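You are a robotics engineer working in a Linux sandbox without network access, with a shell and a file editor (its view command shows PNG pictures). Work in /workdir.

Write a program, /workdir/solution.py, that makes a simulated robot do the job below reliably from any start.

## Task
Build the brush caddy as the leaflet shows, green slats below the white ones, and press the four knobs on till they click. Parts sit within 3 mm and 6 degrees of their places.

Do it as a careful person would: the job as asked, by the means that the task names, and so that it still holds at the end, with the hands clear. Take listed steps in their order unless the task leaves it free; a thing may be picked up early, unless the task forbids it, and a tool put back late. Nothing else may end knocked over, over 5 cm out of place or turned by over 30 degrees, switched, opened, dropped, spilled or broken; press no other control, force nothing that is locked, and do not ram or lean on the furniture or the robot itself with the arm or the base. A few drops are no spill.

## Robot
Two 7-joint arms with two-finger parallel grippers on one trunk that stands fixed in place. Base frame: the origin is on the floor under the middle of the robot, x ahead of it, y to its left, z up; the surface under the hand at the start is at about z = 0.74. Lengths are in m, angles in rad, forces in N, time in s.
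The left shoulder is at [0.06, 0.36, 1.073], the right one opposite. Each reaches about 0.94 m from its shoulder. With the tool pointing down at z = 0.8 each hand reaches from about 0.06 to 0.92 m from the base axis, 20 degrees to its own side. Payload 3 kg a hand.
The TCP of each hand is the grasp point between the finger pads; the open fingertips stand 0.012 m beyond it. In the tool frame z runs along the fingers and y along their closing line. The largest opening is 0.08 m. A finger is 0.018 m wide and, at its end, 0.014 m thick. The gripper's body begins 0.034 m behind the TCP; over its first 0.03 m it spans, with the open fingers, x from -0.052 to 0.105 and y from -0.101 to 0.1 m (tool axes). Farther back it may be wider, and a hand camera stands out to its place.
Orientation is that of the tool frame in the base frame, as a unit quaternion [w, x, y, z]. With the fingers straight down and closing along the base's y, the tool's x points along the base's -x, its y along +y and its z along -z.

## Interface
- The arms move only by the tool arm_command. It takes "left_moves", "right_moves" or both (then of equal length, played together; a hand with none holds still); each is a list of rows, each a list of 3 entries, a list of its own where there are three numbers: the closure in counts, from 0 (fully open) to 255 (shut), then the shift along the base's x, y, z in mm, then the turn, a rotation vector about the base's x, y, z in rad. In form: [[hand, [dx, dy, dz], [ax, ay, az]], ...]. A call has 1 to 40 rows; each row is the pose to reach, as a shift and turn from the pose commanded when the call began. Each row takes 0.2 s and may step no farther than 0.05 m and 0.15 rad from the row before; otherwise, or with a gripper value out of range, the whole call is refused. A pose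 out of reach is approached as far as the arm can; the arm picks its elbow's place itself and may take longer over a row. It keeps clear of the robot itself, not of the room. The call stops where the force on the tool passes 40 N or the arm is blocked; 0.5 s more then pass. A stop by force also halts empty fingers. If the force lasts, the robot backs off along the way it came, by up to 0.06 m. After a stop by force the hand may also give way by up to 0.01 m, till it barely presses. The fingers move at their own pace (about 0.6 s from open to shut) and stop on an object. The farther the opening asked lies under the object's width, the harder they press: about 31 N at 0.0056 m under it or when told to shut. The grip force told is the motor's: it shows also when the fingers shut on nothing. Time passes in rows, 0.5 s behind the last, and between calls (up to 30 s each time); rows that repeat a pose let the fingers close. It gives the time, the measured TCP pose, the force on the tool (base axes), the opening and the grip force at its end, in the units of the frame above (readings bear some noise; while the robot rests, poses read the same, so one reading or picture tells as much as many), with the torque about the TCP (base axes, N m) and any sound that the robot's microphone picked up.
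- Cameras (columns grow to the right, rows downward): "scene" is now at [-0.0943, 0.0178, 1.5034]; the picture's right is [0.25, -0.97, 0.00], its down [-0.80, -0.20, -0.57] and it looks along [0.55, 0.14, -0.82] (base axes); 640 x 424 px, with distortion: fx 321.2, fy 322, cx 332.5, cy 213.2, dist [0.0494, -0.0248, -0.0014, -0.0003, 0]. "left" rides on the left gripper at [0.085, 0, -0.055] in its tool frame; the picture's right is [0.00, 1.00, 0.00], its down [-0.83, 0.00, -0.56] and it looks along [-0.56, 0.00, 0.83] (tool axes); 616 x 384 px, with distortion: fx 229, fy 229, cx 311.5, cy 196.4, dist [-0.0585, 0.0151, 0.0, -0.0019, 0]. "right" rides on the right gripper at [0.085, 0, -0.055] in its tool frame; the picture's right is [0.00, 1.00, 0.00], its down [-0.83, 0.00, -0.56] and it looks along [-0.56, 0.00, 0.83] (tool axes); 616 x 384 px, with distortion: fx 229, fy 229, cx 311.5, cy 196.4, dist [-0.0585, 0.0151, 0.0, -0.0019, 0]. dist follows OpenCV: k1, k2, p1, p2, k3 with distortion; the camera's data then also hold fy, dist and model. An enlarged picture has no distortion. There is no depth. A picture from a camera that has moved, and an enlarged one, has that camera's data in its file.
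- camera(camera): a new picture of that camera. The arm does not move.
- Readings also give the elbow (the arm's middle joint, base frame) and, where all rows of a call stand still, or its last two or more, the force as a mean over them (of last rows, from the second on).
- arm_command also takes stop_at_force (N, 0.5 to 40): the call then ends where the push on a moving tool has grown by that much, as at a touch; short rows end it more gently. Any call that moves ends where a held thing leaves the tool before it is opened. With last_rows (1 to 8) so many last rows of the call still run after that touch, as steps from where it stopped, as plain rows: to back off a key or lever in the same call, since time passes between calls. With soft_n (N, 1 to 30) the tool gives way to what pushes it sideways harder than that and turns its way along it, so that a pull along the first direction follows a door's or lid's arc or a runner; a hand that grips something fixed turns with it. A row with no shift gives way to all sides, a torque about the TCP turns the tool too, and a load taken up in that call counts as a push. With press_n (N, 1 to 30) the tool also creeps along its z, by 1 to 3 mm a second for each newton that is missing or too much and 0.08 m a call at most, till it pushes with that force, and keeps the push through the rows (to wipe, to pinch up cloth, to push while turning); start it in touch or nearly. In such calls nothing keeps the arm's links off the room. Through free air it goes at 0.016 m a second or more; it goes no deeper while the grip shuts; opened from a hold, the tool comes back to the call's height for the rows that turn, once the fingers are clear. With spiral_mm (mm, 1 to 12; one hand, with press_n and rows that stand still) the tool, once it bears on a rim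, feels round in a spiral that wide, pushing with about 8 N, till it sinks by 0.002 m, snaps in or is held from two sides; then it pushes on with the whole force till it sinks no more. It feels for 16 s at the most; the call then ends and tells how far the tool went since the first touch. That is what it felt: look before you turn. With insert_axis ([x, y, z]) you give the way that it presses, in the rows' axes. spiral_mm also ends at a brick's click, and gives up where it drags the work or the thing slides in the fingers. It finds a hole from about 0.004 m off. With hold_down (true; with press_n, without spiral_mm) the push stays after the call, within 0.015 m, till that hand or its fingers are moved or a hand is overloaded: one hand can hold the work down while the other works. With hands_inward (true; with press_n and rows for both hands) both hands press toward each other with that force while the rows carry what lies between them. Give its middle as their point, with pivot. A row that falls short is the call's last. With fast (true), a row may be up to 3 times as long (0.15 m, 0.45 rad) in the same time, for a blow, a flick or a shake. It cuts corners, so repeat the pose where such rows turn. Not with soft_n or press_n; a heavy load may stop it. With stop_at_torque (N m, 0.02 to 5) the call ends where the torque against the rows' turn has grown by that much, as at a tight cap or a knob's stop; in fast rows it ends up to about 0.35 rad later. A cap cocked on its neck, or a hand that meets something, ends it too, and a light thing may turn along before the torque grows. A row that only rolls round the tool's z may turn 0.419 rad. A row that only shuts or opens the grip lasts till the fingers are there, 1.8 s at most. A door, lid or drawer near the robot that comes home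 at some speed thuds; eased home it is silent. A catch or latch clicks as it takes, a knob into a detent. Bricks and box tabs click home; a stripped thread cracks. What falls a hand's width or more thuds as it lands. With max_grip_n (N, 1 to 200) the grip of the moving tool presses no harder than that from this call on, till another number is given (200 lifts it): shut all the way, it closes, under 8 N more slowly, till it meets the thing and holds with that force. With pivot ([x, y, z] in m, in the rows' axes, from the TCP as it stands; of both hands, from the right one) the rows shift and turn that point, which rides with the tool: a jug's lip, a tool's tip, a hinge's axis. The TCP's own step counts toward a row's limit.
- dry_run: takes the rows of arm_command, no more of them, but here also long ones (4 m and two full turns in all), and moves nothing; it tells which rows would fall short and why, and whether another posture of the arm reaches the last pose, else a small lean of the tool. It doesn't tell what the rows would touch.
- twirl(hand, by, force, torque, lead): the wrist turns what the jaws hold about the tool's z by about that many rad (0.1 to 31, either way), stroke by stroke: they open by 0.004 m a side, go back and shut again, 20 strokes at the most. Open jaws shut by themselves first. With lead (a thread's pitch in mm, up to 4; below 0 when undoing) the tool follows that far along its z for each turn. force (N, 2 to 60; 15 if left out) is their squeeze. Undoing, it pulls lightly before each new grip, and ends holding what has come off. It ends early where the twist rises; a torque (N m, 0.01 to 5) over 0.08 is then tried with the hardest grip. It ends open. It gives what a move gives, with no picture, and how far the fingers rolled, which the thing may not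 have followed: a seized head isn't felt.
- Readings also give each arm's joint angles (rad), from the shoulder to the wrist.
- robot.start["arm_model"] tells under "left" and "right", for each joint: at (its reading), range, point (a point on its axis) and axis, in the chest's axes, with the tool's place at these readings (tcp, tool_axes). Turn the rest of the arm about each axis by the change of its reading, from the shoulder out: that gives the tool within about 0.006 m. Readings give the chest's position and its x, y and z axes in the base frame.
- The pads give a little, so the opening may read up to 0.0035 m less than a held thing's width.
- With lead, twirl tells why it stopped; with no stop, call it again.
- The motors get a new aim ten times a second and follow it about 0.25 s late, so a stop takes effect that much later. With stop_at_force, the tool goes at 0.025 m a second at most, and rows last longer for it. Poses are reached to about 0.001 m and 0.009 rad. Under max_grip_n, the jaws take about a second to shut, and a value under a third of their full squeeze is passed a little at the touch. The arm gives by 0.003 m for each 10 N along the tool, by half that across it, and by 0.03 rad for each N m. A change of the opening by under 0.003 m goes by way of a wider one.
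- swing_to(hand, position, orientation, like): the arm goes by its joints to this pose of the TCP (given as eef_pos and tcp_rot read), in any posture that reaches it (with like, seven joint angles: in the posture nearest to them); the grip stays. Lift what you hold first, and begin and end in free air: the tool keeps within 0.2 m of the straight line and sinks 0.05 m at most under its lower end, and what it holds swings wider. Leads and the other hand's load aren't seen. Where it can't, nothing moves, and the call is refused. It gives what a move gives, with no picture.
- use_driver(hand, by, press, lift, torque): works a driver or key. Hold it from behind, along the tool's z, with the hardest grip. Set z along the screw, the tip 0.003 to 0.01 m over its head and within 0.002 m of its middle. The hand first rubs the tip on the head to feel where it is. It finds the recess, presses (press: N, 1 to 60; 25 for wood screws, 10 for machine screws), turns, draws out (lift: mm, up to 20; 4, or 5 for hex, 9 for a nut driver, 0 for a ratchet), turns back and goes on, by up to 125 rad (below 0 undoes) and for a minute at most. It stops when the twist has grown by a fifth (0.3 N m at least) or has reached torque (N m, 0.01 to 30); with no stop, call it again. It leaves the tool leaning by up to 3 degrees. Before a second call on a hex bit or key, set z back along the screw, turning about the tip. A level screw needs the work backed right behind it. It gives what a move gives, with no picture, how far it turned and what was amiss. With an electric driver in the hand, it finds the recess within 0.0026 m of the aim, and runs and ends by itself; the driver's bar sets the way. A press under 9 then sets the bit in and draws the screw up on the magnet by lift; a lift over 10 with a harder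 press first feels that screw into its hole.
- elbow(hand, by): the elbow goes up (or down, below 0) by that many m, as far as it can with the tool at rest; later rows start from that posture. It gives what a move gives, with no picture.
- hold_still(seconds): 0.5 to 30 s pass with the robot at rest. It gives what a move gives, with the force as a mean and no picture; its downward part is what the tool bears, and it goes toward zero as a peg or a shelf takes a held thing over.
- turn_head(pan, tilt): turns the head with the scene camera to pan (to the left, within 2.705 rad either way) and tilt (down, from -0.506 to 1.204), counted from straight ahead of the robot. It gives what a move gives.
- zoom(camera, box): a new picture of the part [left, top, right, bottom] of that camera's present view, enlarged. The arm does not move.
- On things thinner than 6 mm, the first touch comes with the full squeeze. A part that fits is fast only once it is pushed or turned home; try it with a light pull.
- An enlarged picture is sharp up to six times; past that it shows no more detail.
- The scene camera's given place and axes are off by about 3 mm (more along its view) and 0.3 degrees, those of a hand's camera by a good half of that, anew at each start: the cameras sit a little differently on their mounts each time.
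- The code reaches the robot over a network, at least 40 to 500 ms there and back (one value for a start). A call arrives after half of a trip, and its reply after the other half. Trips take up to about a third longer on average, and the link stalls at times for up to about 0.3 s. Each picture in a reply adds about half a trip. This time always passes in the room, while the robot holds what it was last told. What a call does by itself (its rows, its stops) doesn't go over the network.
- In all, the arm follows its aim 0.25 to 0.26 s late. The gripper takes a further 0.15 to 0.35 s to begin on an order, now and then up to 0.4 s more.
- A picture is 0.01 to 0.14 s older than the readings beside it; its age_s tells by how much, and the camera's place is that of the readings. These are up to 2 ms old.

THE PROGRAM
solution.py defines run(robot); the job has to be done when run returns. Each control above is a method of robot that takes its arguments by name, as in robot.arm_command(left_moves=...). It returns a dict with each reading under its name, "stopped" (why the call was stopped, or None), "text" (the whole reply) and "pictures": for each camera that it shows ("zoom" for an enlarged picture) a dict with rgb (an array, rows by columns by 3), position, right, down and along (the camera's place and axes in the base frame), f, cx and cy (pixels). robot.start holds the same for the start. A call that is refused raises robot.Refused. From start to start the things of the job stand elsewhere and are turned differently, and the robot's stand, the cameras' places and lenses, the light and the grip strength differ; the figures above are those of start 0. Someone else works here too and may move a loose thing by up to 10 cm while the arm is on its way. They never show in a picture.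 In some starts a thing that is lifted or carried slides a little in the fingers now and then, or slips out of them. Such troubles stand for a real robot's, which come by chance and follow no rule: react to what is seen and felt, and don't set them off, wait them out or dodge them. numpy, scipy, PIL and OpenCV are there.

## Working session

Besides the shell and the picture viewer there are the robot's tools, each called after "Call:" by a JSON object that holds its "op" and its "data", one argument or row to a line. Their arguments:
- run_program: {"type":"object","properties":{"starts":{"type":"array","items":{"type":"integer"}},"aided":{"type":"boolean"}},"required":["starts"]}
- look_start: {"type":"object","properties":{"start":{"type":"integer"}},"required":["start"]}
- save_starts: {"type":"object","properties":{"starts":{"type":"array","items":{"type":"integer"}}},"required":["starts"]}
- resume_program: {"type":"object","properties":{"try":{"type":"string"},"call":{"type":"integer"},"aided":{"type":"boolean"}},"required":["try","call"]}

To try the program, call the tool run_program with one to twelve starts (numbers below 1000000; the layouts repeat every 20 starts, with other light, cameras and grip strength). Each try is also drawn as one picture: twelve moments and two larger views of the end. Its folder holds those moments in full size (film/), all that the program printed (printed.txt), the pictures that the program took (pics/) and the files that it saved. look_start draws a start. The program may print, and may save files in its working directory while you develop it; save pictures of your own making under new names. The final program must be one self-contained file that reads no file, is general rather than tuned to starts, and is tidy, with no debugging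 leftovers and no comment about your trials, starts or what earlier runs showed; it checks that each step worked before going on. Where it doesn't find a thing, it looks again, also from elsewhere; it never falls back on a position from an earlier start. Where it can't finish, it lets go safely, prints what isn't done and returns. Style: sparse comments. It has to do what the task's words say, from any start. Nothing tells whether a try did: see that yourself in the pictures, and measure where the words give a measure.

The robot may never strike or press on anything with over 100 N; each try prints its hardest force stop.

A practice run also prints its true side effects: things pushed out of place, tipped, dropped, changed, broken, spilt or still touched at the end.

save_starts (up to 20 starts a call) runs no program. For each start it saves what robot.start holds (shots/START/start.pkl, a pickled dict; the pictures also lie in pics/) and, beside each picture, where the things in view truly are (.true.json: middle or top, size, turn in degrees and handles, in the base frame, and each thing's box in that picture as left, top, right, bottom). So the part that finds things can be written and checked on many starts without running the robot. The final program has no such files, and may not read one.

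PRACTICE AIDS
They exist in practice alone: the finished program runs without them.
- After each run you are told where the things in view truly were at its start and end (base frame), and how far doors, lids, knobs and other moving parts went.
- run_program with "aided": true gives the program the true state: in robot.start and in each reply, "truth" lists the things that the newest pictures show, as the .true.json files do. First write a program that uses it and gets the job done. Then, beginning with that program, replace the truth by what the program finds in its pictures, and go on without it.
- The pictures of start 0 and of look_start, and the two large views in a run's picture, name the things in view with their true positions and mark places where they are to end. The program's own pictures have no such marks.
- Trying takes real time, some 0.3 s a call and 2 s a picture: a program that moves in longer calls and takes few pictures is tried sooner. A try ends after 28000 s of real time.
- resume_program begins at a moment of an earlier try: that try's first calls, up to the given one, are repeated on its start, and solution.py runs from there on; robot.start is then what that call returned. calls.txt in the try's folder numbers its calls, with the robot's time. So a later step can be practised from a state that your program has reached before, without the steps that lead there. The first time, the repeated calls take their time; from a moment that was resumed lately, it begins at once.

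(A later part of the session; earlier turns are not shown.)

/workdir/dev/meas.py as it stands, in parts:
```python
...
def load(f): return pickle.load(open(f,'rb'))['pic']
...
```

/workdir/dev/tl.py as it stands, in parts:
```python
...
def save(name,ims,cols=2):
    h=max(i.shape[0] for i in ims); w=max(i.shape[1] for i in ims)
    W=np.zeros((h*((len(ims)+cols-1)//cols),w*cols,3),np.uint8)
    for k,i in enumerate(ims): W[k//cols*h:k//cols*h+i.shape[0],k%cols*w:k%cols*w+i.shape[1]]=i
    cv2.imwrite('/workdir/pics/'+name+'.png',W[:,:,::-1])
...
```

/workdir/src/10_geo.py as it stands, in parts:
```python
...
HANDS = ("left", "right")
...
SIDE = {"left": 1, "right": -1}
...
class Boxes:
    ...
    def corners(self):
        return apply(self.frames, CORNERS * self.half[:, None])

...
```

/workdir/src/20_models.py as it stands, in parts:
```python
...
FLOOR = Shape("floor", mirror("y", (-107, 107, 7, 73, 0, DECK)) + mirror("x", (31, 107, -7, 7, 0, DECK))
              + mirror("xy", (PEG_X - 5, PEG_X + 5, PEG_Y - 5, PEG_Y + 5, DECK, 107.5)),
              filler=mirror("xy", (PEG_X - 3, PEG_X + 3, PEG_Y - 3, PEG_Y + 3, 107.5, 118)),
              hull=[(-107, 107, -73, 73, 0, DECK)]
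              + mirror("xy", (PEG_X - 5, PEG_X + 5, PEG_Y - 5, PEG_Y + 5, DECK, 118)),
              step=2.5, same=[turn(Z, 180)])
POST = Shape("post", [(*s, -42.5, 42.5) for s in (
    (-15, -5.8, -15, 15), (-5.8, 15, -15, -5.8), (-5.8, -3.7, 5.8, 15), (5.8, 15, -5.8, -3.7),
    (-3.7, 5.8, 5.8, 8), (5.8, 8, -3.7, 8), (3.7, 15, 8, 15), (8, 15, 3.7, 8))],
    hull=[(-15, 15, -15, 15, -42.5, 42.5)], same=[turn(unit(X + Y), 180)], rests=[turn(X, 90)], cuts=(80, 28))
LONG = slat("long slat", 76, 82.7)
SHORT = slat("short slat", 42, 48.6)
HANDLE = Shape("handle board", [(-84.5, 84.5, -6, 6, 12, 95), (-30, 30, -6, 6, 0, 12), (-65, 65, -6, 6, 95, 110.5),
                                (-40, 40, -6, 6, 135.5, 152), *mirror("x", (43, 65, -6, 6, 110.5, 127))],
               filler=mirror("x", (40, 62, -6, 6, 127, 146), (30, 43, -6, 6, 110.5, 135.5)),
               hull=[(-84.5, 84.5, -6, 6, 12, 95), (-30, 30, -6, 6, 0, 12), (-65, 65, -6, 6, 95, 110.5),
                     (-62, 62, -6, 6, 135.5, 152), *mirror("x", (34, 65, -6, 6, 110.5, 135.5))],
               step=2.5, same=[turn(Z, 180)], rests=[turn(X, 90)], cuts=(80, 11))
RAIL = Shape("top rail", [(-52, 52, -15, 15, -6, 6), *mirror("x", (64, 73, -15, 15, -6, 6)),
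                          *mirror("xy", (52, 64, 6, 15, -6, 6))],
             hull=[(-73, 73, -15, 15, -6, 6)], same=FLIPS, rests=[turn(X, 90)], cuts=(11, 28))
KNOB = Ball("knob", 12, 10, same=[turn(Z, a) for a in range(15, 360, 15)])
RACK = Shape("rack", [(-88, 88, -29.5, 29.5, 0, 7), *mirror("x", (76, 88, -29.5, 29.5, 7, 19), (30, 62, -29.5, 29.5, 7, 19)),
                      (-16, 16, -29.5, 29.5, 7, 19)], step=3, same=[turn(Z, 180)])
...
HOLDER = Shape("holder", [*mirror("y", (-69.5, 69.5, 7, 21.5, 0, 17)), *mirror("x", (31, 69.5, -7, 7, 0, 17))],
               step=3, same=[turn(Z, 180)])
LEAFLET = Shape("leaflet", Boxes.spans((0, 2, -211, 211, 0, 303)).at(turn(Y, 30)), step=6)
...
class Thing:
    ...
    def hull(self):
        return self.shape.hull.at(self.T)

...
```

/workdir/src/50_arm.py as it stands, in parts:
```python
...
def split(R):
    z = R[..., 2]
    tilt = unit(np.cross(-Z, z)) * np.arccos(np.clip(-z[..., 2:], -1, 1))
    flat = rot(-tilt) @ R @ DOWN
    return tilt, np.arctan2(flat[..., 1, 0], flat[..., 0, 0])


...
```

```bash
cd /workdir; cat dev/tl.py; echo ------; cat dev/t12.py; echo -----; cat dev/e9.py; echo ----; cat dev/t9.py; ls runs; ls start0/pics; ls shots/3 shots/3/pics
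```

```text
import glob,pickle,sys,time
for f in sorted(glob.glob('/workdir/src/[1-6]*.py')): exec(compile(open(f).read(),f,'exec'))
np.set_printoptions(precision=2,suppress=True,linewidth=200)
def qpose(rd,h):
    q=rd[h+'_tcp_rot']; return frame(rd[h+'_eef_pos'],Rotation.from_quat(q[1:]+q[:1]).as_matrix())
def loadviews(D):
    mounts={c:np.eye(4) for c in ('left','right','scene')}; out=[]
    for v in D['views']:
        h=v['hand']; rd=v['read']; o=OTHER[h]
        scr=Boxes.join([Boxes.join([WRIST,fingers(rd[h+'_grip_width']).grown(1.5*MM)]).at(qpose(rd,h)) , gripper(rd[o+'_grip_width']).at(qpose(rd,o))])
        V=View(v['pic'],h,mounts,scr); V.tag=v['tag']; out.append(V)
    return out,mounts
def truththings(tr):
    out=[]
    for t in tr:
        n=t['name']; c=np.array(t['centre']); R=turn(Z,t['yaw'])
        sh={'caddy floor':FLOOR,'grooved post':POST,'long slat':LONG,'short slat':SHORT,'handle board':HANDLE,'top rail':RAIL}[n]
        if sh is RAIL: R=R@turn(Z,90)
        if t['tilt']>45: R=R@turn(X,90)
        T=shifted(R,c-R[:3,:3]@sh.middle)
        out.append(Thing(sh,'wood' if sh in(FLOOR,POST,HANDLE) else 'green',T))
    return out
def draw(view,things,which=None,scale=1,crop=None):
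    im=cv2.resize(np.clip(view.image,0,255).astype(np.uint8),None,fx=scale,fy=scale,interpolation=cv2.INTER_CUBIC)
    for t in (which or things):
        P,D,out,ol=view.edges(t,hulls(things,[t]))
        for (u,v),o in zip(view.project(P)[0],ol):
            cv2.circle(im,(int(((u+.5)*scale-.5)*16),int(((v+.5)*scale-.5)*16)),12,(255,0,0) if o else (0,200,255),-1,cv2.LINE_AA,4)
    return im
def save(name,ims,cols=2):
    h=max(i.shape[0] for i in ims); w=max(i.shape[1] for i in ims)
    W=np.zeros((h*((len(ims)+cols-1)//cols),w*cols,3),np.uint8)
    for k,i in enumerate(ims): W[k//cols*h:k//cols*h+i.shape[0],k%cols*w:k%cols*w+i.shape[1]]=i
    cv2.imwrite('/workdir/pics/'+name+'.png',W[:,:,::-1])
def classim(v):
    c=v.colours; return (np.clip(c['green'][...,None]*[0,255,0]+c['wood'][...,None]*[255,120,0]+c['white'][...,None]*[255,255,255],0,255)).astype(np.uint8)
def dims(pairs,ncoef=None):
    # least-squares offset of each model face (folded by sign) from edge misses. pairs: (view, thing, things)
    rows=[];keys={}
    for v,t,th in pairs:
        m=v.match(t,hulls(th,[t]),1.0*MM)
        if not m: continue
        L=apply(inv(t.T),m['P']); g=m['pull']@t.T[:3,:3]; E=t.shape.edges
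        idx=np.linalg.norm(L[:,None]-E[None,:,0],axis=2).argmin(1)
        for i,j in enumerate(idx):
            if m['clear'][i]<.15 or not m['outline'][i]: continue
            r={}
            for n in E[j,2:]:
                k=int(abs(n).argmax()); c=E[j,0,k]*1000
                fold=t.shape is POST or (k==2 and t.shape in (FLOOR,HANDLE,RACK,HOLDER,LEAFLET))
                key=('xyz'[k],round(c if fold else abs(c),1)); r[keys.setdefault(key,len(keys))]=g[i,k]*(1 if fold else np.sign(c))
            rows.append((r,m['miss'][i]*1000))
    A=np.zeros((len(rows),len(keys)));b=np.array([r[1] for r in rows])
    for i,(r,_) in enumerate(rows):
        for k,x in r.items(): A[i,k]=x
    w=np.ones(len(b))
    for it in range(10):
        x=np.linalg.solve(A.T*w@A+.5*np.eye(len(keys)),A.T@(w*b)); w=1/(1+((b-A@x)/.25)**2)
    return ' '.join(f'{k[0]}{k[1]}:{x[i]:+.2f}({(A[:,i]**2).sum():.0f})' for k,i in sorted(keys.items()))
------
exec(open('/workdir/dev/t9.py').read().split("if __name__")[0])
SH={s.name:s for s in (FLOOR,POST,LONG,SHORT,HANDLE,RAIL,KNOB,RACK,HOLDER,LEAFLET)}
print({s.name:(len(g.T),int((g.cost<NEVER).sum())) for s,g in GRIPS.items()})
def desc(shape,k):
    g=GRIPS[shape]; T=g.T[g.kind[k]]; return f"w{g.width[k]*1000:.0f}x{T[0,3]*1000:.0f}l{np.degrees(np.arcsin(-T[0,2])):.0f}"
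for s in map(int,sys.argv[1:]):
    class R: start=rec(s)['start']
    arms=Rig(R).arms
    things=[Thing(SH[n],c,T) for n,c,T in pickle.load(open(f'pics/things{s}.pkl','rb'))]
    floor=[t for t in things if t.shape is FLOOR][0]; placed=[]; t0=time.time(); out=[]
    for step in leaflet_steps():
        while any(not sl.thing for sl in step):
            opts=[]
            for sl in step:
                if sl.thing: continue
                ends=None
                for t in things:
                    if t in placed or (t.shape,t.colour)!=(sl.shape,sl.colour): continue
                    rest=[x for x in things if x is not t]
                    if ends is None: pc=place_costs(arms,sl,floor,rest); ends={h:pc[h][0] for h in HANDS}
                    st=pick_costs(arms,t,things)
                    for h in HANDS:
                        if st[h].min()<NEVER: opts.append((*relay(arms,t.shape,h,st[h],ends,rest,1),t,sl,pc,st,ends,rest,h))
                    if min(st[h].min() for h in HANDS)>=NEVER: opts.append((2*NEVER,None,t,sl,pc,st,ends,rest,None))
                break
            c,ch,t,sl,pc,st,ends,rest,h=min(opts,key=lambda o:o[0])
            if c>NEVER/2 and ch:
                c,ch,t,sl,pc=min([(*relay(arms,o[2].shape,o[8],o[5][o[8]],o[6],o[7],2),*o[2:5]) for o in opts if o[1]],key=lambda o:o[0])
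            if c>NEVER/2: out.append(f"FAIL {t} {t.centre().round(2)} pick{[round(st[h].min()) for h in HANDS]} place{[round(ends[h].min()) for h in HANDS]}")
            elif len(ch)>2 or c>14 or (len(ch)==1 and c>5) or len(sys.argv)<3: out.append(f"{t} {c:.1f} "+'>'.join(h[0]+desc(t.shape,k) for h,k,_ in ch)+f" s{pc[ch[-1][0]][2][GRIPS[t.shape].kind[ch[-1][1]]]*1000:.0f}")
            sl.thing=t; t.T=floor.T@sl.T; placed.append(t)
    print(s,round(time.time()-t0),'s'); [print('    ',o) for o in out]
-----

import pickle,time
def look_pose(P, far, yaw, elevation):
    R = rot(Z*yaw) @ rot(Y*elevation) @ np.array([[0,0,1],[-1,0,0],[0,-1,0]],float)
    R = rot(Z*yaw) @ rot(Y*(elevation-np.arcsin(0.8264))) @ DOWN
    C = R @ CAMERA[:3,:3]
    return frame(P - far*C[:,2], C) @ inv(CAMERA)
def run(robot):
    truth={}; views=[]
    def note(r):
        for t in r.get('truth',[]): truth[(t['name'],tuple(t['centre']))]=t
    note(robot.start)
    class W:
        start=robot.start
        def __getattr__(s,k): return getattr(robot,k)
        def zoom(s,**kw):
            r=robot.zoom(**kw); note(r); s.pic=r['pictures']['zoom']; return r
    w=W(); rig=Rig(w)
    def go(**tg):
        st=rig.follow({h:glide([rig.coordinates(h),rig.arms[h].coordinates(T)]) if 0 else glide(np.array([rig.coordinates(h),rig.arms[h].coordinates(T)])) for h,T in tg.items()})
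        if st: print(st)
    def snap(h,tag,P=None):
        rig.picture(h,P); views.append(dict(tag=tag,hand=h,pic=w.pic,read={k:v for k,v in rig.read.items() if k not in('pictures','truth')}))
    go(**{h:frame([*rig.pose(h)[:2,3],1.12],DOWN) for h in HANDS})
    cp=lambda x,y: look_pose(np.array([x,y,1.17]),0,0,78*DEG)
    for a,b in [((.36,.42),(.36,-.14)),((.62,.42),(.62,-.14)),((.62,.14),(.62,-.42)),((.36,.14),(.36,-.42))]:
        go(left=cp(*a),right=cp(*b))
        for h in HANDS: snap(h,'survey')
    F=np.array([t['centre'] for t in truth.values() if t['name']=='caddy floor'][0]); F[2]=0.77
    park={h:frame([0.28,0.56*SIDE[h],1.12],DOWN) for h in HANDS}
    go(**park)
    log=[]
    rng=np.random.default_rng(int(F[0]*1000))
    t0=time.time()
    for k in range(30):
        h=HANDS[k%2]
        while 1:
            a=rng.uniform(0,2*np.pi); tl=rng.choice([0,20,45])*DEG
            T=frame([rng.uniform(.2,.9),SIDE[h]*rng.uniform(-.3,.5),rng.uniform(.76,1.1)],orient(np.array([np.cos(a),np.sin(a),0])*tl,rng.uniform(-np.pi,np.pi)))
            q,room=rig.arms[h].solve(T[None])
            if abs(room[0])<.3 or rng.random()<.03: break
        path=glide(np.array([rig.coordinates(h),rig.arms[h].coordinates(T)]),.1,.3)
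        try: r=robot.dry_run(**{h+'_moves':rig.rows(h,rig.pose(h),path)})['text']
        except robot.Refused as e: r='REF '+str(e)
        log.append((h,T,path,r))
    print('dry',time.time()-t0)
    for h in HANDS:
        s=SIDE[h]
        for k,(yaw,el) in enumerate(((40*s,85),(-35*s,60),(-110*s,75),(-175*s,85))):
            go(**{h:look_pose(F,0.35,yaw*DEG,el*DEG)}); snap(h,'calib',F+CORNERS*[.1,.1,.03])
        go(**{h:park[h]})
    pickle.dump(dict(views=views,truth=list(truth.values()),start=robot.start,dry=log),open('data.pkl','wb'))
----
exec(open('/workdir/dev/tl.py').read())
def rec(s): return pickle.load(open([f for f in sorted(glob.glob(f'runs/0*_start{s}/data.pkl')) if '011_' not in f][-1],'rb'))
if __name__=='__main__':
  for s in map(int,sys.argv[1:]):
    D=rec(s); views,mounts=loadviews(D); th=truththings(D['truth'])
    sv=[v for v in views if v.tag=='survey']
    t0=time.time(); DEBUG.clear(); F=identify(sv,SETTING+PARTS,[])
    o=[]
    for t in F:
        m=[x for x in th if x.shape is t.shape]
        e=min(np.linalg.norm(x.centre()-t.centre()) for x in m)*1000 if m else -1
        if e>4 or getattr(t,'fit',1)<.6: o.append(f"{t.shape.name[:2]}{t.colour[0]}{getattr(t,'fit',0):.2f}"+(f"({e:.0f})" if e>2.5 else ''))
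    miss=[x for x in th if not any(t.shape is x.shape and np.linalg.norm(x.centre()-t.centre())<.01 for t in F)]
    print(s,len(F),round(time.time()-t0),' '.join(o),'| MISS',[(x.shape.name,x.centre().round(3).tolist()) for x in miss],'| rej',' '.join(f"{t.shape.name[:2]}{t.fit:.2f}" for t,ok,cl in DEBUG if not ok and not cl and t.fit>.58))
    ims=[]
    for x in miss+[t for t in F if getattr(t,'fit',1)<.45]:
        for v in sorted(sv,key=lambda v:np.linalg.norm(v.told[:3,3]-x.centre()))[:3]:
            u=v.project(x.centre())[0]
            for im in (draw(v,F),classim(v)): ims.append(cv2.resize(cv2.getRectSubPix(im,(130,130),tuple(map(float,u))),(260,260)))
    if ims: save(f'm{s}',ims,6)
    pickle.dump([(t.shape.name,t.colour,t.T) for t in F],open(f'pics/things{s}.pkl','wb'))
002_start1
003_start0
004_start0
005_start0
006_start0
007_start20
007_start21
007_start22
007_start23
008_start21
009_start22
010_start22
011_start21
011_start22
011_start23
012_start40
012_start41
012_start42
012_start43
012_start44
012_start45
012_start46
012_start47
012_start48
012_start49
000_left.json
000_left.png
000_right.json
000_right.png
000_scene.json
000_scene.png
shots/3:
pics
start.pkl

shots/3/pics:
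000_left.json
000_left.png
000_left.true.json
000_right.json
000_right.png
000_right.true.json
000_scene.json
000_scene.png
000_scene.true.json
```

View /workdir/start0/pics/000_scene.png

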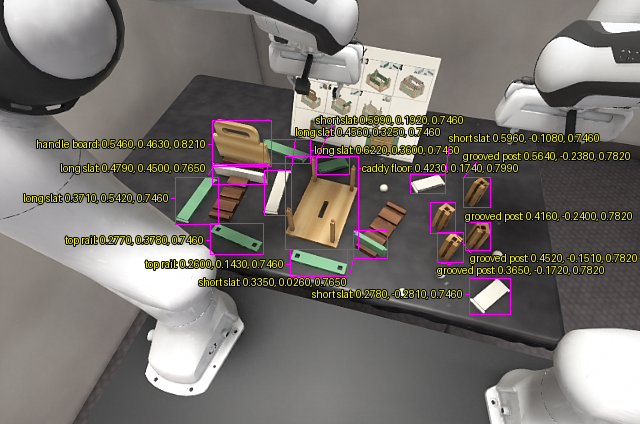

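```bash
cd /workdir; python3 - <<'E'
s=open('dev/e9.py').read()
a=s.index("    log=[]"); b=s.index("    for h in HANDS:\n        s=SIDE")
s=s[:a]+"    log=[]\n"+s[b:]
open('dev/e10.py','w').write(s)
E
cat src/10_geo.py src/20_models.py src/30_view.py src/50_arm.py dev/e10.py > solution.py; python3 -c "import solution"
```

```text
(no output)
```

Call:
{"op": "run_program", "data": {
  "starts": [50,51,52,53,54,55,56,57,58,59],
  "aided": true
}}

```text
start 50: the program ran to its end; ended at 71 s after 46 calls; force stops 0; side effects: none; picture: runs/013_start50/film.png
truly, at the start (base frame, m): caddy floor middle [0.518, -0.065, 0.799], turned -99.0 degrees; grooved post middle [0.491, -0.552, 0.782], turned 75.0 degrees; grooved post middle [0.431, -0.414, 0.782], turned 28.0 degrees; grooved post middle [0.363, -0.198, 0.782], turned 3.0 degrees; grooved post middle [0.681, -0.197, 0.782], turned -42.0 degrees; long slat middle [0.445, 0.159, 0.765], turned -90.0 degrees; long slat middle [0.537, 0.16, 0.765], turned -90.0 degrees; long slat middle [0.583, 0.16, 0.765], turned -90.0 degrees; long slat middle [0.362, 0.21, 0.746], turned -119.0 degrees; short slat middle [0.404, -0.333, 0.746], turned -10.0 degrees; short slat middle [0.373, -0.099, 0.746], turned 110.0 degrees; short slat middle [0.582, -0.33, 0.746], turned -180.0 degrees; short slat middle [0.689, -0.344, 0.746], turned -90.0 degrees; handle board middle [0.65, 0.248, 0.821], turned -95.0 degrees; top rail middle [0.375, 0.042, 0.746], turned 0.0 degrees; top rail middle [0.665, -0.007, 0.746], turned -162.0 degrees
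truly, at the end (base frame, m): caddy floor middle [0.518, -0.065, 0.799], turned -99.0 degrees; grooved post middle [0.491, -0.552, 0.782], turned 75.0 degrees; grooved post middle [0.431, -0.414, 0.782], turned 28.0 degrees; grooved post middle [0.363, -0.198, 0.782], turned 3.0 degrees; grooved post middle [0.681, -0.197, 0.782], turned -42.0 degrees; long slat middle [0.445, 0.159, 0.765], turned -90.0 degrees; long slat middle [0.537, 0.16, 0.765], turned -90.0 degrees; long slat middle [0.583, 0.16, 0.765], turned -90.0 degrees; long slat middle [0.362, 0.21, 0.746], turned -119.0 degrees; short slat middle [0.404, -0.333, 0.746], turned -10.0 degrees; short slat middle [0.373, -0.099, 0.746], turned 110.0 degrees; short slat middle [0.582, -0.33, 0.746], turned -180.0 degrees; short slat middle [0.689, -0.344, 0.746], turned -90.0 degrees; handle board middle [0.65, 0.248, 0.821], turned -95.0 degrees; top rail middle [0.375, 0.042, 0.746], turned 0.0 degrees; top rail middle [0.665, -0.007, 0.746], turned -162.0 degrees

start 51: the program ran to its end; ended at 78 s after 46 calls; force stops 0; side effects: none; picture: runs/013_start51/film.png
truly, at the start (base frame, m): caddy floor middle [0.55, 0.05, 0.799], turned -90.0 degrees; grooved post middle [0.662, -0.034, 0.782], turned -89.0 degrees; grooved post middle [0.408, -0.278, 0.782], turned 63.0 degrees; grooved post middle [0.342, -0.311, 0.782], turned 145.0 degrees; grooved post middle [0.729, -0.28, 0.782], turned 109.0 degrees; long slat middle [0.379, 0.339, 0.746], turned 46.0 degrees; long slat middle [0.538, 0.304, 0.765], turned -87.0 degrees; long slat middle [0.695, 0.088, 0.746], turned 97.0 degrees; long slat middle [0.492, 0.302, 0.765], turned -87.0 degrees; short slat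 middle [0.358, -0.147, 0.746], turned 48.0 degrees; short slat middle [0.534, -0.163, 0.765], turned -87.0 degrees; short slat middle [0.598, -0.381, 0.746], turned 38.0 degrees; short slat middle [0.432, 0.133, 0.746], turned -62.0 degrees; handle board middle [0.661, 0.346, 0.821], turned -86.0 degrees; top rail middle [0.359, 0.142, 0.746], turned 176.0 degrees; top rail middle [0.39, -0.02, 0.746], turned 70.0 degrees
truly, at the end (base frame, m): caddy floor middle [0.55, 0.05, 0.799], turned -90.0 degrees; grooved post middle [0.662, -0.034, 0.782], turned -89.0 degrees; grooved post middle [0.408, -0.278, 0.782], turned 63.0 degrees; grooved post middle [0.342, -0.311, 0.782], turned 145.0 degrees; grooved post middle [0.729, -0.28, 0.782], turned 109.0 degrees; long slat middle [0.379, 0.339, 0.746], turned 46.0 degrees; long slat middle [0.538, 0.304, 0.765], turned -87.0 degrees; long slat middle [0.695, 0.088, 0.746], turned 97.0 degrees; long slat middle [0.492, 0.302, 0.765], turned -87.0 degrees; short slat middle [0.358, -0.147, 0.746], turned 48.0 degrees; short slat middle [0.534, -0.163, 0.765], turned -87.0 degrees; short slat middle [0.598, -0.381, 0.746], turned 38.0 degrees; short slat middle [0.432, 0.133, 0.746], turned -62.0 degrees; handle board middle [0.661, 0.346, 0.821], turned -86.0 degrees; top rail middle [0.359, 0.142, 0.746], turned 176.0 degrees; top rail middle [0.39, -0.02, 0.746], turned 70.0 degrees

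start 52: the program ran to its end; ended at 79 s after 46 calls; force stops 0; side effects: none; picture: runs/013_start52/film.png
truly, at the start (base frame, m): caddy floor middle [0.546, 0.096, 0.799], turned -89.0 degrees; grooved post middle [0.669, 0.011, 0.782], turned 48.0 degrees; grooved post middle [0.55, -0.217, 0.782], turned 46.0 degrees; grooved post middle [0.705, -0.074, 0.782], turned 90.0 degrees; grooved post middle [0.725, -0.136, 0.782], turned 135.0 degrees; long slat middle [0.443, 0.337, 0.765], turned -75.0 degrees; long slat middle [0.354, 0.284, 0.746], turned -74.0 degrees; long slat middle [0.67, 0.158, 0.746], turned -95.0 degrees; long slat middle [0.487, 0.349, 0.765], turned -75.0 degrees; short slat middle [0.322, -0.307, 0.746], turned -66.0 degrees; short slat middle [0.378, 0.137, 0.746], turned -95.0 degrees; short slat middle [0.37, -0.196, 0.746], turned -169.0 degrees; short slat middle [0.43, -0.331, 0.746], turned -112.0 degrees; handle board middle [0.654, 0.374, 0.821], turned -83.0 degrees; top rail middle [0.368, -0.011, 0.746], turned 162.0 degrees; top rail middle [0.44, 0.099, 0.746], turned 0.0 degrees
truly, at the end (base frame, m): caddy floor middle [0.546, 0.096, 0.799], turned -89.0 degrees; grooved post middle [0.669, 0.011, 0.782], turned 48.0 degrees; grooved post middle [0.55, -0.217, 0.782], turned 46.0 degrees; grooved post middle [0.705, -0.074, 0.782], turned 90.0 degrees; grooved post middle [0.725, -0.136, 0.782], turned 135.0 degrees; long slat middle [0.443, 0.337, 0.765], turned -75.0 degrees; long slat middle [0.354, 0.284, 0.746], turned -74.0 degrees; long slat middle [0.67, 0.158, 0.746], turned -95.0 degrees; long slat middle [0.487, 0.349, 0.765], turned -75.0 degrees; short slat middle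 [0.322, -0.307, 0.746], turned -66.0 degrees; short slat middle [0.378, 0.137, 0.746], turned -95.0 degrees; short slat middle [0.37, -0.196, 0.746], turned -169.0 degrees; short slat middle [0.43, -0.331, 0.746], turned -112.0 degrees; handle board middle [0.654, 0.374, 0.821], turned -83.0 degrees; top rail middle [0.368, -0.011, 0.746], turned 162.0 degrees; top rail middle [0.44, 0.099, 0.746], turned 0.0 degrees

start 53: the program ran to its end; ended at 71 s after 46 calls; force stops 0; side effects: none; picture: runs/013_start53/film.png
truly, at the start (base frame, m): caddy floor middle [0.479, 0.152, 0.799], turned 11.0 degrees; grooved post middle [0.535, 0.009, 0.782], turned 134.0 degrees; grooved post middle [0.322, -0.263, 0.782], turned 130.0 degrees; grooved post middle [0.393, -0.283, 0.782], turned -87.0 degrees; grooved post middle [0.628, -0.3, 0.782], turned -69.0 degrees; long slat middle [0.397, 0.377, 0.765], turned -71.0 degrees; long slat middle [0.484, 0.407, 0.765], turned -71.0 degrees; long slat middle [0.528, 0.422, 0.765], turned -71.0 degrees; long slat middle [0.441, 0.392, 0.765], turned -71.0 degrees; short slat middle [0.356, -0.39, 0.746], turned -72.0 degrees; short slat middle [0.419, -0.2, 0.746], turned -165.0 degrees; short slat middle [0.275, 0.06, 0.746], turned -91.0 degrees; short slat middle [0.648, -0.033, 0.746], turned 64.0 degrees; handle board middle [0.653, 0.247, 0.821], turned -91.0 degrees; top rail middle [0.314, 0.301, 0.746], turned 173.0 degrees; top rail middle [0.325, 0.008, 0.746], turned 0.0 degrees
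truly, at the end (base frame, m): caddy floor middle [0.479, 0.152, 0.799], turned 11.0 degrees; grooved post middle [0.535, 0.009, 0.782], turned 134.0 degrees; grooved post middle [0.322, -0.263, 0.782], turned 130.0 degrees; grooved post middle [0.393, -0.283, 0.782], turned -87.0 degrees; grooved post middle [0.628, -0.3, 0.782], turned -69.0 degrees; long slat middle [0.397, 0.377, 0.765], turned -71.0 degrees; long slat middle [0.484, 0.407, 0.765], turned -71.0 degrees; long slat middle [0.528, 0.422, 0.765], turned -71.0 degrees; long slat middle [0.441, 0.392, 0.765], turned -71.0 degrees; short slat middle [0.356, -0.39, 0.746], turned -72.0 degrees; short slat middle [0.419, -0.2, 0.746], turned -165.0 degrees; short slat middle [0.275, 0.06, 0.746], turned -91.0 degrees; short slat middle [0.648, -0.033, 0.746], turned 64.0 degrees; handle board middle [0.653, 0.247, 0.821], turned -91.0 degrees; top rail middle [0.314, 0.301, 0.746], turned 173.0 degrees; top rail middle [0.325, 0.008, 0.746], turned 0.0 degrees

start 54: the program ran to its end; ended at 81 s after 46 calls; force stops 0; side effects: none; picture: runs/013_start54/film.png
truly, at the start (base frame, m): caddy floor middle [0.573, 0.06, 0.799], turned -117.0 degrees; grooved post middle [0.417, 0.011, 0.782], turned -178.0 degrees; grooved post middle [0.727, -0.412, 0.782], turned -103.0 degrees; grooved post middle [0.588, -0.311, 0.782], turned -43.0 degrees; grooved post middle [0.35, -0.241, 0.782], turned -179.0 degrees; long slat middle [0.407, 0.293, 0.765], turned -90.0 degrees; long slat middle [0.499, 0.294, 0.765], turned -90.0 degrees; long slat middle [0.545, 0.294, 0.765], turned -90.0 degrees; long slat middle [0.326, 0.191, 0.746], turned 100.0 degrees; short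 slat middle [0.399, -0.139, 0.765], turned -96.0 degrees; short slat middle [0.45, -0.249, 0.746], turned -16.0 degrees; short slat middle [0.73, -0.294, 0.746], turned -67.0 degrees; short slat middle [0.338, -0.354, 0.746], turned 135.0 degrees; handle board middle [0.686, 0.305, 0.821], turned -84.0 degrees; top rail middle [0.268, 0.236, 0.746], turned 179.0 degrees; top rail middle [0.318, 0.013, 0.746], turned -11.0 degrees
truly, at the end (base frame, m): caddy floor middle [0.573, 0.06, 0.799], turned -117.0 degrees; grooved post middle [0.417, 0.011, 0.782], turned -178.0 degrees; grooved post middle [0.727, -0.412, 0.782], turned -103.0 degrees; grooved post middle [0.588, -0.311, 0.782], turned -43.0 degrees; grooved post middle [0.35, -0.241, 0.782], turned -179.0 degrees; long slat middle [0.407, 0.293, 0.765], turned -90.0 degrees; long slat middle [0.499, 0.294, 0.765], turned -90.0 degrees; long slat middle [0.545, 0.294, 0.765], turned -90.0 degrees; long slat middle [0.326, 0.191, 0.746], turned 100.0 degrees; short slat middle [0.399, -0.139, 0.765], turned -96.0 degrees; short slat middle [0.45, -0.249, 0.746], turned -16.0 degrees; short slat middle [0.73, -0.294, 0.746], turned -67.0 degrees; short slat middle [0.338, -0.354, 0.746], turned 135.0 degrees; handle board middle [0.686, 0.305, 0.821], turned -84.0 degrees; top rail middle [0.268, 0.236, 0.746], turned 179.0 degrees; top rail middle [0.318, 0.013, 0.746], turned -11.0 degrees

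start 55: the program ran to its end; ended at 79 s after 46 calls; force stops 0; side effects: none; picture: runs/013_start55/film.png
truly, at the start (base frame, m): caddy floor middle [0.561, 0.122, 0.799], turned -96.0 degrees; grooved post middle [0.573, -0.261, 0.782], turned 62.0 degrees; grooved post middle [0.772, -0.302, 0.782], turned 59.0 degrees; grooved post middle [0.581, -0.196, 0.782], turned 50.0 degrees; grooved post middle [0.756, -0.239, 0.782], turned -30.0 degrees; long slat middle [0.46, 0.381, 0.765], turned -88.0 degrees; long slat middle [0.364, 0.302, 0.746], turned 97.0 degrees; long slat middle [0.724, 0.16, 0.746], turned -94.0 degrees; long slat middle [0.506, 0.383, 0.765], turned -88.0 degrees; short slat middle [0.436, -0.018, 0.746], turned -84.0 degrees; short slat middle [0.416, -0.355, 0.746], turned 26.0 degrees; short slat middle [0.662, -0.124, 0.746], turned -105.0 degrees; short slat middle [0.487, -0.105, 0.765], turned -90.0 degrees; handle board middle [0.673, 0.358, 0.821], turned -97.0 degrees; top rail middle [0.368, 0.021, 0.746], turned 174.0 degrees; top rail middle [0.433, -0.201, 0.746], turned 99.0 degrees
truly, at the end (base frame, m): caddy floor middle [0.561, 0.122, 0.799], turned -96.0 degrees; grooved post middle [0.573, -0.261, 0.782], turned 62.0 degrees; grooved post middle [0.772, -0.302, 0.782], turned 59.0 degrees; grooved post middle [0.581, -0.196, 0.782], turned 50.0 degrees; grooved post middle [0.756, -0.239, 0.782], turned -30.0 degrees; long slat middle [0.46, 0.381, 0.765], turned -88.0 degrees; long slat middle [0.364, 0.302, 0.746], turned 97.0 degrees; long slat middle [0.724, 0.16, 0.746], turned -94.0 degrees; long slat middle [0.506, 0.383, 0.765], turned -88.0 degrees; short slat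 middle [0.436, -0.018, 0.746], turned -84.0 degrees; short slat middle [0.416, -0.355, 0.746], turned 26.0 degrees; short slat middle [0.662, -0.124, 0.746], turned -105.0 degrees; short slat middle [0.487, -0.105, 0.765], turned -90.0 degrees; handle board middle [0.673, 0.358, 0.821], turned -97.0 degrees; top rail middle [0.368, 0.021, 0.746], turned 174.0 degrees; top rail middle [0.433, -0.201, 0.746], turned 99.0 degrees

start 56: the program ran to its end; ended at 68 s after 46 calls; force stops 0; side effects: none; picture: runs/013_start56/film.png
truly, at the start (base frame, m): caddy floor middle [0.55, 0.0, 0.799], turned -90.0 degrees; grooved post middle [0.705, -0.254, 0.782], turned -30.0 degrees; grooved post middle [0.354, -0.349, 0.782], turned -140.0 degrees; grooved post middle [0.406, -0.287, 0.782], turned 88.0 degrees; grooved post middle [0.659, -0.327, 0.782], turned 145.0 degrees; long slat middle [0.382, 0.296, 0.761], turned -133.0 degrees; long slat middle [0.768, 0.244, 0.746], turned 91.0 degrees; long slat middle [0.579, 0.25, 0.765], turned -90.0 degrees; long slat middle [0.487, 0.25, 0.765], turned -90.0 degrees; short slat middle [0.54, -0.286, 0.746], turned -166.0 degrees; short slat middle [0.704, 0.092, 0.746], turned -96.0 degrees; short slat middle [0.653, -0.43, 0.746], turned -50.0 degrees; short slat middle [0.695, -0.089, 0.746], turned 127.0 degrees; handle board middle [0.645, 0.253, 0.821], turned -95.0 degrees; top rail middle [0.437, 0.108, 0.746], turned -5.0 degrees; top rail middle [0.366, -0.143, 0.746], turned -21.0 degrees
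truly, at the end (base frame, m): caddy floor middle [0.55, 0.0, 0.799], turned -90.0 degrees; grooved post middle [0.705, -0.254, 0.782], turned -30.0 degrees; grooved post middle [0.354, -0.349, 0.782], turned -140.0 degrees; grooved post middle [0.406, -0.287, 0.782], turned 88.0 degrees; grooved post middle [0.659, -0.327, 0.782], turned 145.0 degrees; long slat middle [0.382, 0.296, 0.761], turned -133.0 degrees; long slat middle [0.768, 0.244, 0.746], turned 91.0 degrees; long slat middle [0.579, 0.25, 0.765], turned -90.0 degrees; long slat middle [0.487, 0.25, 0.765], turned -90.0 degrees; short slat middle [0.54, -0.286, 0.746], turned -166.0 degrees; short slat middle [0.704, 0.092, 0.746], turned -96.0 degrees; short slat middle [0.653, -0.43, 0.746], turned -50.0 degrees; short slat middle [0.695, -0.089, 0.746], turned 127.0 degrees; handle board middle [0.645, 0.253, 0.821], turned -95.0 degrees; top rail middle [0.437, 0.108, 0.746], turned -5.0 degrees; top rail middle [0.366, -0.143, 0.746], turned -21.0 degrees

start 57: the program ran to its end; ended at 71 s after 46 calls; force stops 0; side effects: none; picture: runs/013_start57/film.png
truly, at the start (base frame, m): caddy floor middle [0.502, 0.125, 0.799], turned -78.0 degrees; grooved post middle [0.321, -0.014, 0.782], turned 74.0 degrees; grooved post middle [0.3, -0.272, 0.782], turned 57.0 degrees; grooved post middle [0.527, -0.283, 0.782], turned -4.0 degrees; grooved post middle [0.486, -0.191, 0.782], turned 133.0 degrees; long slat middle [0.321, 0.226, 0.746], turned -91.0 degrees; long slat middle [0.43, 0.374, 0.765], turned -104.0 degrees; long slat middle [0.475, 0.363, 0.765], turned -104.0 degrees; long slat middle [0.385, 0.385, 0.765], turned -104.0 degrees; short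 slat middle [0.387, -0.255, 0.746], turned 123.0 degrees; short slat middle [0.608, -0.134, 0.746], turned 80.0 degrees; short slat middle [0.416, -0.032, 0.746], turned -1.0 degrees; short slat middle [0.256, -0.199, 0.746], turned 10.0 degrees; handle board middle [0.552, 0.365, 0.821], turned -94.0 degrees; top rail middle [0.268, 0.221, 0.746], turned -10.0 degrees; top rail middle [0.257, -0.009, 0.746], turned -180.0 degrees
truly, at the end (base frame, m): caddy floor middle [0.502, 0.125, 0.799], turned -78.0 degrees; grooved post middle [0.321, -0.014, 0.782], turned 74.0 degrees; grooved post middle [0.3, -0.272, 0.782], turned 57.0 degrees; grooved post middle [0.527, -0.283, 0.782], turned -4.0 degrees; grooved post middle [0.486, -0.191, 0.782], turned 133.0 degrees; long slat middle [0.321, 0.226, 0.746], turned -91.0 degrees; long slat middle [0.43, 0.374, 0.765], turned -104.0 degrees; long slat middle [0.475, 0.363, 0.765], turned -104.0 degrees; long slat middle [0.385, 0.385, 0.765], turned -104.0 degrees; short slat middle [0.387, -0.255, 0.746], turned 123.0 degrees; short slat middle [0.608, -0.134, 0.746], turned 80.0 degrees; short slat middle [0.416, -0.032, 0.746], turned -1.0 degrees; short slat middle [0.256, -0.199, 0.746], turned 10.0 degrees; handle board middle [0.552, 0.365, 0.821], turned -94.0 degrees; top rail middle [0.268, 0.221, 0.746], turned -10.0 degrees; top rail middle [0.257, -0.009, 0.746], turned -180.0 degrees

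start 58: the program ran to its end; ended at 67 s after 46 calls; force stops 0; side effects: none; picture: runs/013_start58/film.png
truly, at the start (base frame, m): caddy floor middle [0.678, 0.051, 0.799], turned -125.0 degrees; grooved post middle [0.519, -0.072, 0.782], turned 72.0 degrees; grooved post middle [0.653, -0.295, 0.782], turned -119.0 degrees; grooved post middle [0.49, -0.445, 0.782], turned 52.0 degrees; grooved post middle [0.892, -0.267, 0.782], turned 58.0 degrees; long slat middle [0.508, 0.332, 0.765], turned -95.0 degrees; long slat middle [0.599, 0.325, 0.765], turned -95.0 degrees; long slat middle [0.645, 0.321, 0.765], turned -95.0 degrees; long slat middle [0.431, 0.354, 0.746], turned -111.0 degrees; short slat middle [0.466, -0.271, 0.746], turned -74.0 degrees; short slat middle [0.354, -0.163, 0.746], turned -79.0 degrees; short slat middle [0.699, -0.231, 0.746], turned -2.0 degrees; short slat middle [0.57, -0.315, 0.746], turned 99.0 degrees; handle board middle [0.718, 0.301, 0.821], turned -99.0 degrees; top rail middle [0.461, 0.107, 0.746], turned 122.0 degrees; top rail middle [0.436, -0.048, 0.746], turned 2.0 degrees
truly, at the end (base frame, m): caddy floor middle [0.678, 0.051, 0.799], turned -125.0 degrees; grooved post middle [0.519, -0.072, 0.782], turned 72.0 degrees; grooved post middle [0.653, -0.295, 0.782], turned -119.0 degrees; grooved post middle [0.49, -0.445, 0.782], turned 52.0 degrees; grooved post middle [0.892, -0.267, 0.782], turned 58.0 degrees; long slat middle [0.508, 0.332, 0.765], turned -95.0 degrees; long slat middle [0.599, 0.325, 0.765], turned -95.0 degrees; long slat middle [0.645, 0.321, 0.765], turned -95.0 degrees; long slat middle [0.431, 0.354, 0.746], turned -111.0 degrees; short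 slat middle [0.466, -0.271, 0.746], turned -74.0 degrees; short slat middle [0.354, -0.163, 0.746], turned -79.0 degrees; short slat middle [0.699, -0.231, 0.746], turned -2.0 degrees; short slat middle [0.57, -0.315, 0.746], turned 99.0 degrees; handle board middle [0.718, 0.301, 0.821], turned -99.0 degrees; top rail middle [0.461, 0.107, 0.746], turned 122.0 degrees; top rail middle [0.436, -0.048, 0.746], turned 2.0 degrees

start 59: the program ran to its end; ended at 71 s after 46 calls; force stops 0; side effects: none; picture: runs/013_start59/film.png
truly, at the start (base frame, m): caddy floor middle [0.5, 0.1, 0.799], turned -90.0 degrees; grooved post middle [0.342, 0.019, 0.782], turned 147.0 degrees; grooved post middle [0.33, -0.211, 0.782], turned -25.0 degrees; grooved post middle [0.434, -0.276, 0.782], turned -37.0 degrees; grooved post middle [0.418, -0.437, 0.782], turned -162.0 degrees; long slat middle [0.344, 0.394, 0.761], turned 73.0 degrees; long slat middle [0.675, 0.336, 0.746], turned 94.0 degrees; long slat middle [0.49, 0.238, 0.746], turned 177.0 degrees; long slat middle [0.442, 0.378, 0.765], turned -80.0 degrees; short slat middle [0.657, 0.019, 0.746], turned -100.0 degrees; short slat middle [0.59, -0.162, 0.746], turned -141.0 degrees; short slat middle [0.667, -0.295, 0.746], turned -47.0 degrees; short slat middle [0.42, -0.113, 0.765], turned -88.0 degrees; handle board middle [0.605, 0.35, 0.821], turned -90.0 degrees; top rail middle [0.362, 0.212, 0.746], turned -11.0 degrees; top rail middle [0.32, -0.101, 0.746], turned 0.0 degrees
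truly, at the end (base frame, m): caddy floor middle [0.5, 0.1, 0.799], turned -90.0 degrees; grooved post middle [0.342, 0.019, 0.782], turned 147.0 degrees; grooved post middle [0.33, -0.211, 0.782], turned -25.0 degrees; grooved post middle [0.434, -0.276, 0.782], turned -37.0 degrees; grooved post middle [0.418, -0.437, 0.782], turned -162.0 degrees; long slat middle [0.344, 0.394, 0.761], turned 73.0 degrees; long slat middle [0.675, 0.336, 0.746], turned 94.0 degrees; long slat middle [0.49, 0.238, 0.746], turned 177.0 degrees; long slat middle [0.442, 0.378, 0.765], turned -80.0 degrees; short slat middle [0.657, 0.019, 0.746], turned -100.0 degrees; short slat middle [0.59, -0.162, 0.746], turned -141.0 degrees; short slat middle [0.667, -0.295, 0.746], turned -47.0 degrees; short slat middle [0.42, -0.113, 0.765], turned -88.0 degrees; handle board middle [0.605, 0.35, 0.821], turned -90.0 degrees; top rail middle [0.362, 0.212, 0.746], turned -11.0 degrees; top rail middle [0.32, -0.101, 0.746], turned 0.0 degrees
```

```bash
cd /workdir; (python3 dev/t9.py 50 51 52 53 54 > /tmp/a.txt 2>&1 &) ; python3 dev/t9.py 55 56 57 58 59; sleep 8; cat /tmp/a.txt; python3 - <<'E'
import json
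for s in (16,19):
    d=json.load(open(f'/workdir/shots/{s}/pics/000_scene.true.json'))
    print([t for t in (d if isinstance(d,list) else d['things']) if 'long' in t['name']][:1])
E
```

```text
55 24 20  | MISS [] | rej sh0.62 kn0.64 kn0.62
56 24 21  | MISS [] | rej 
57 24 19  | MISS [] | rej 
58 24 19 pow0.75(5) raw0.58 | MISS [] | rej 
59 24 21  | MISS [] | rej sh0.69 sh0.63 sh0.62
50 24 20 pow0.89(4) | MISS [] | rej ra0.64
51 24 19  | MISS [] | rej 
52 24 19  | MISS [] | rej 
53 24 19 pow0.84(5) pow0.79(5) raw0.59 | MISS [] | rej 
54 24 18 shg0.89(4) | MISS [] | rej 
[{'name': 'long slat', 'centre': [0.382, 0.296, 0.761], 'size': [0.165, 0.012, 0.042], 'yaw': -133.0, 'tilt': 0, 'foot_top_z': [0.74, 0.782], 'box': [196, 232, 237, 267]}]
[{'name': 'long slat', 'centre': [0.344, 0.394, 0.761], 'size': [0.165, 0.012, 0.042], 'yaw': 73.0, 'tilt': 0, 'foot_top_z': [0.74, 0.782], 'box': [182, 238, 235, 261]}]
```

```bash
cd /workdir; cat > dev/t13.py <<'E'
exec(open('/workdir/dev/t9.py').read().split("if __name__")[0])
SH={s.name:s for s in (FLOOR,POST,LONG,SHORT,HANDLE,RAIL,KNOB,RACK,HOLDER,LEAFLET)}
def load(s): return [Thing(SH[n],c,T) for n,c,T in pickle.load(open(f'/workdir/pics/things{s}.pkl','rb'))]
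def topmap(things,label,S=330):
    im=np.full((int(.85*S),int(1.3*S),3),60,np.uint8)
    px=lambda P:np.column_stack([(0.65-P[:,1])*S,(1.0-P[:,0])*S]).astype(np.int32)
    col=dict(green=(60,200,90),white=(240,240,240),wood=(200,140,70),card=(120,120,200))
    for t in sorted(things,key=lambda t:t.shape not in (LEAFLET,RACK,HOLDER,FLOOR)):
        for b in t.hull().corners():
            c=col[t.colour]
            if t.shape in(RACK,HOLDER): c=(110,60,40)
            cv2.fillConvexPoly(im,cv2.convexHull(px(b)),c)
    for y in(.36,-.36): cv2.circle(im,tuple(map(int,px(np.array([[.16,y]]))[0])),5,(255,0,0),-1)
    cv2.putText(im,label,(4,16),0,.55,(255,255,0),1); im[:,-1]=0; im[-1]=0
    return im
if __name__=='__main__':
    save('maps',[topmap(load(s),str(s)) for s in range(40,60)],4)
E
python3 dev/t13.py
```

```text
(no output)
```

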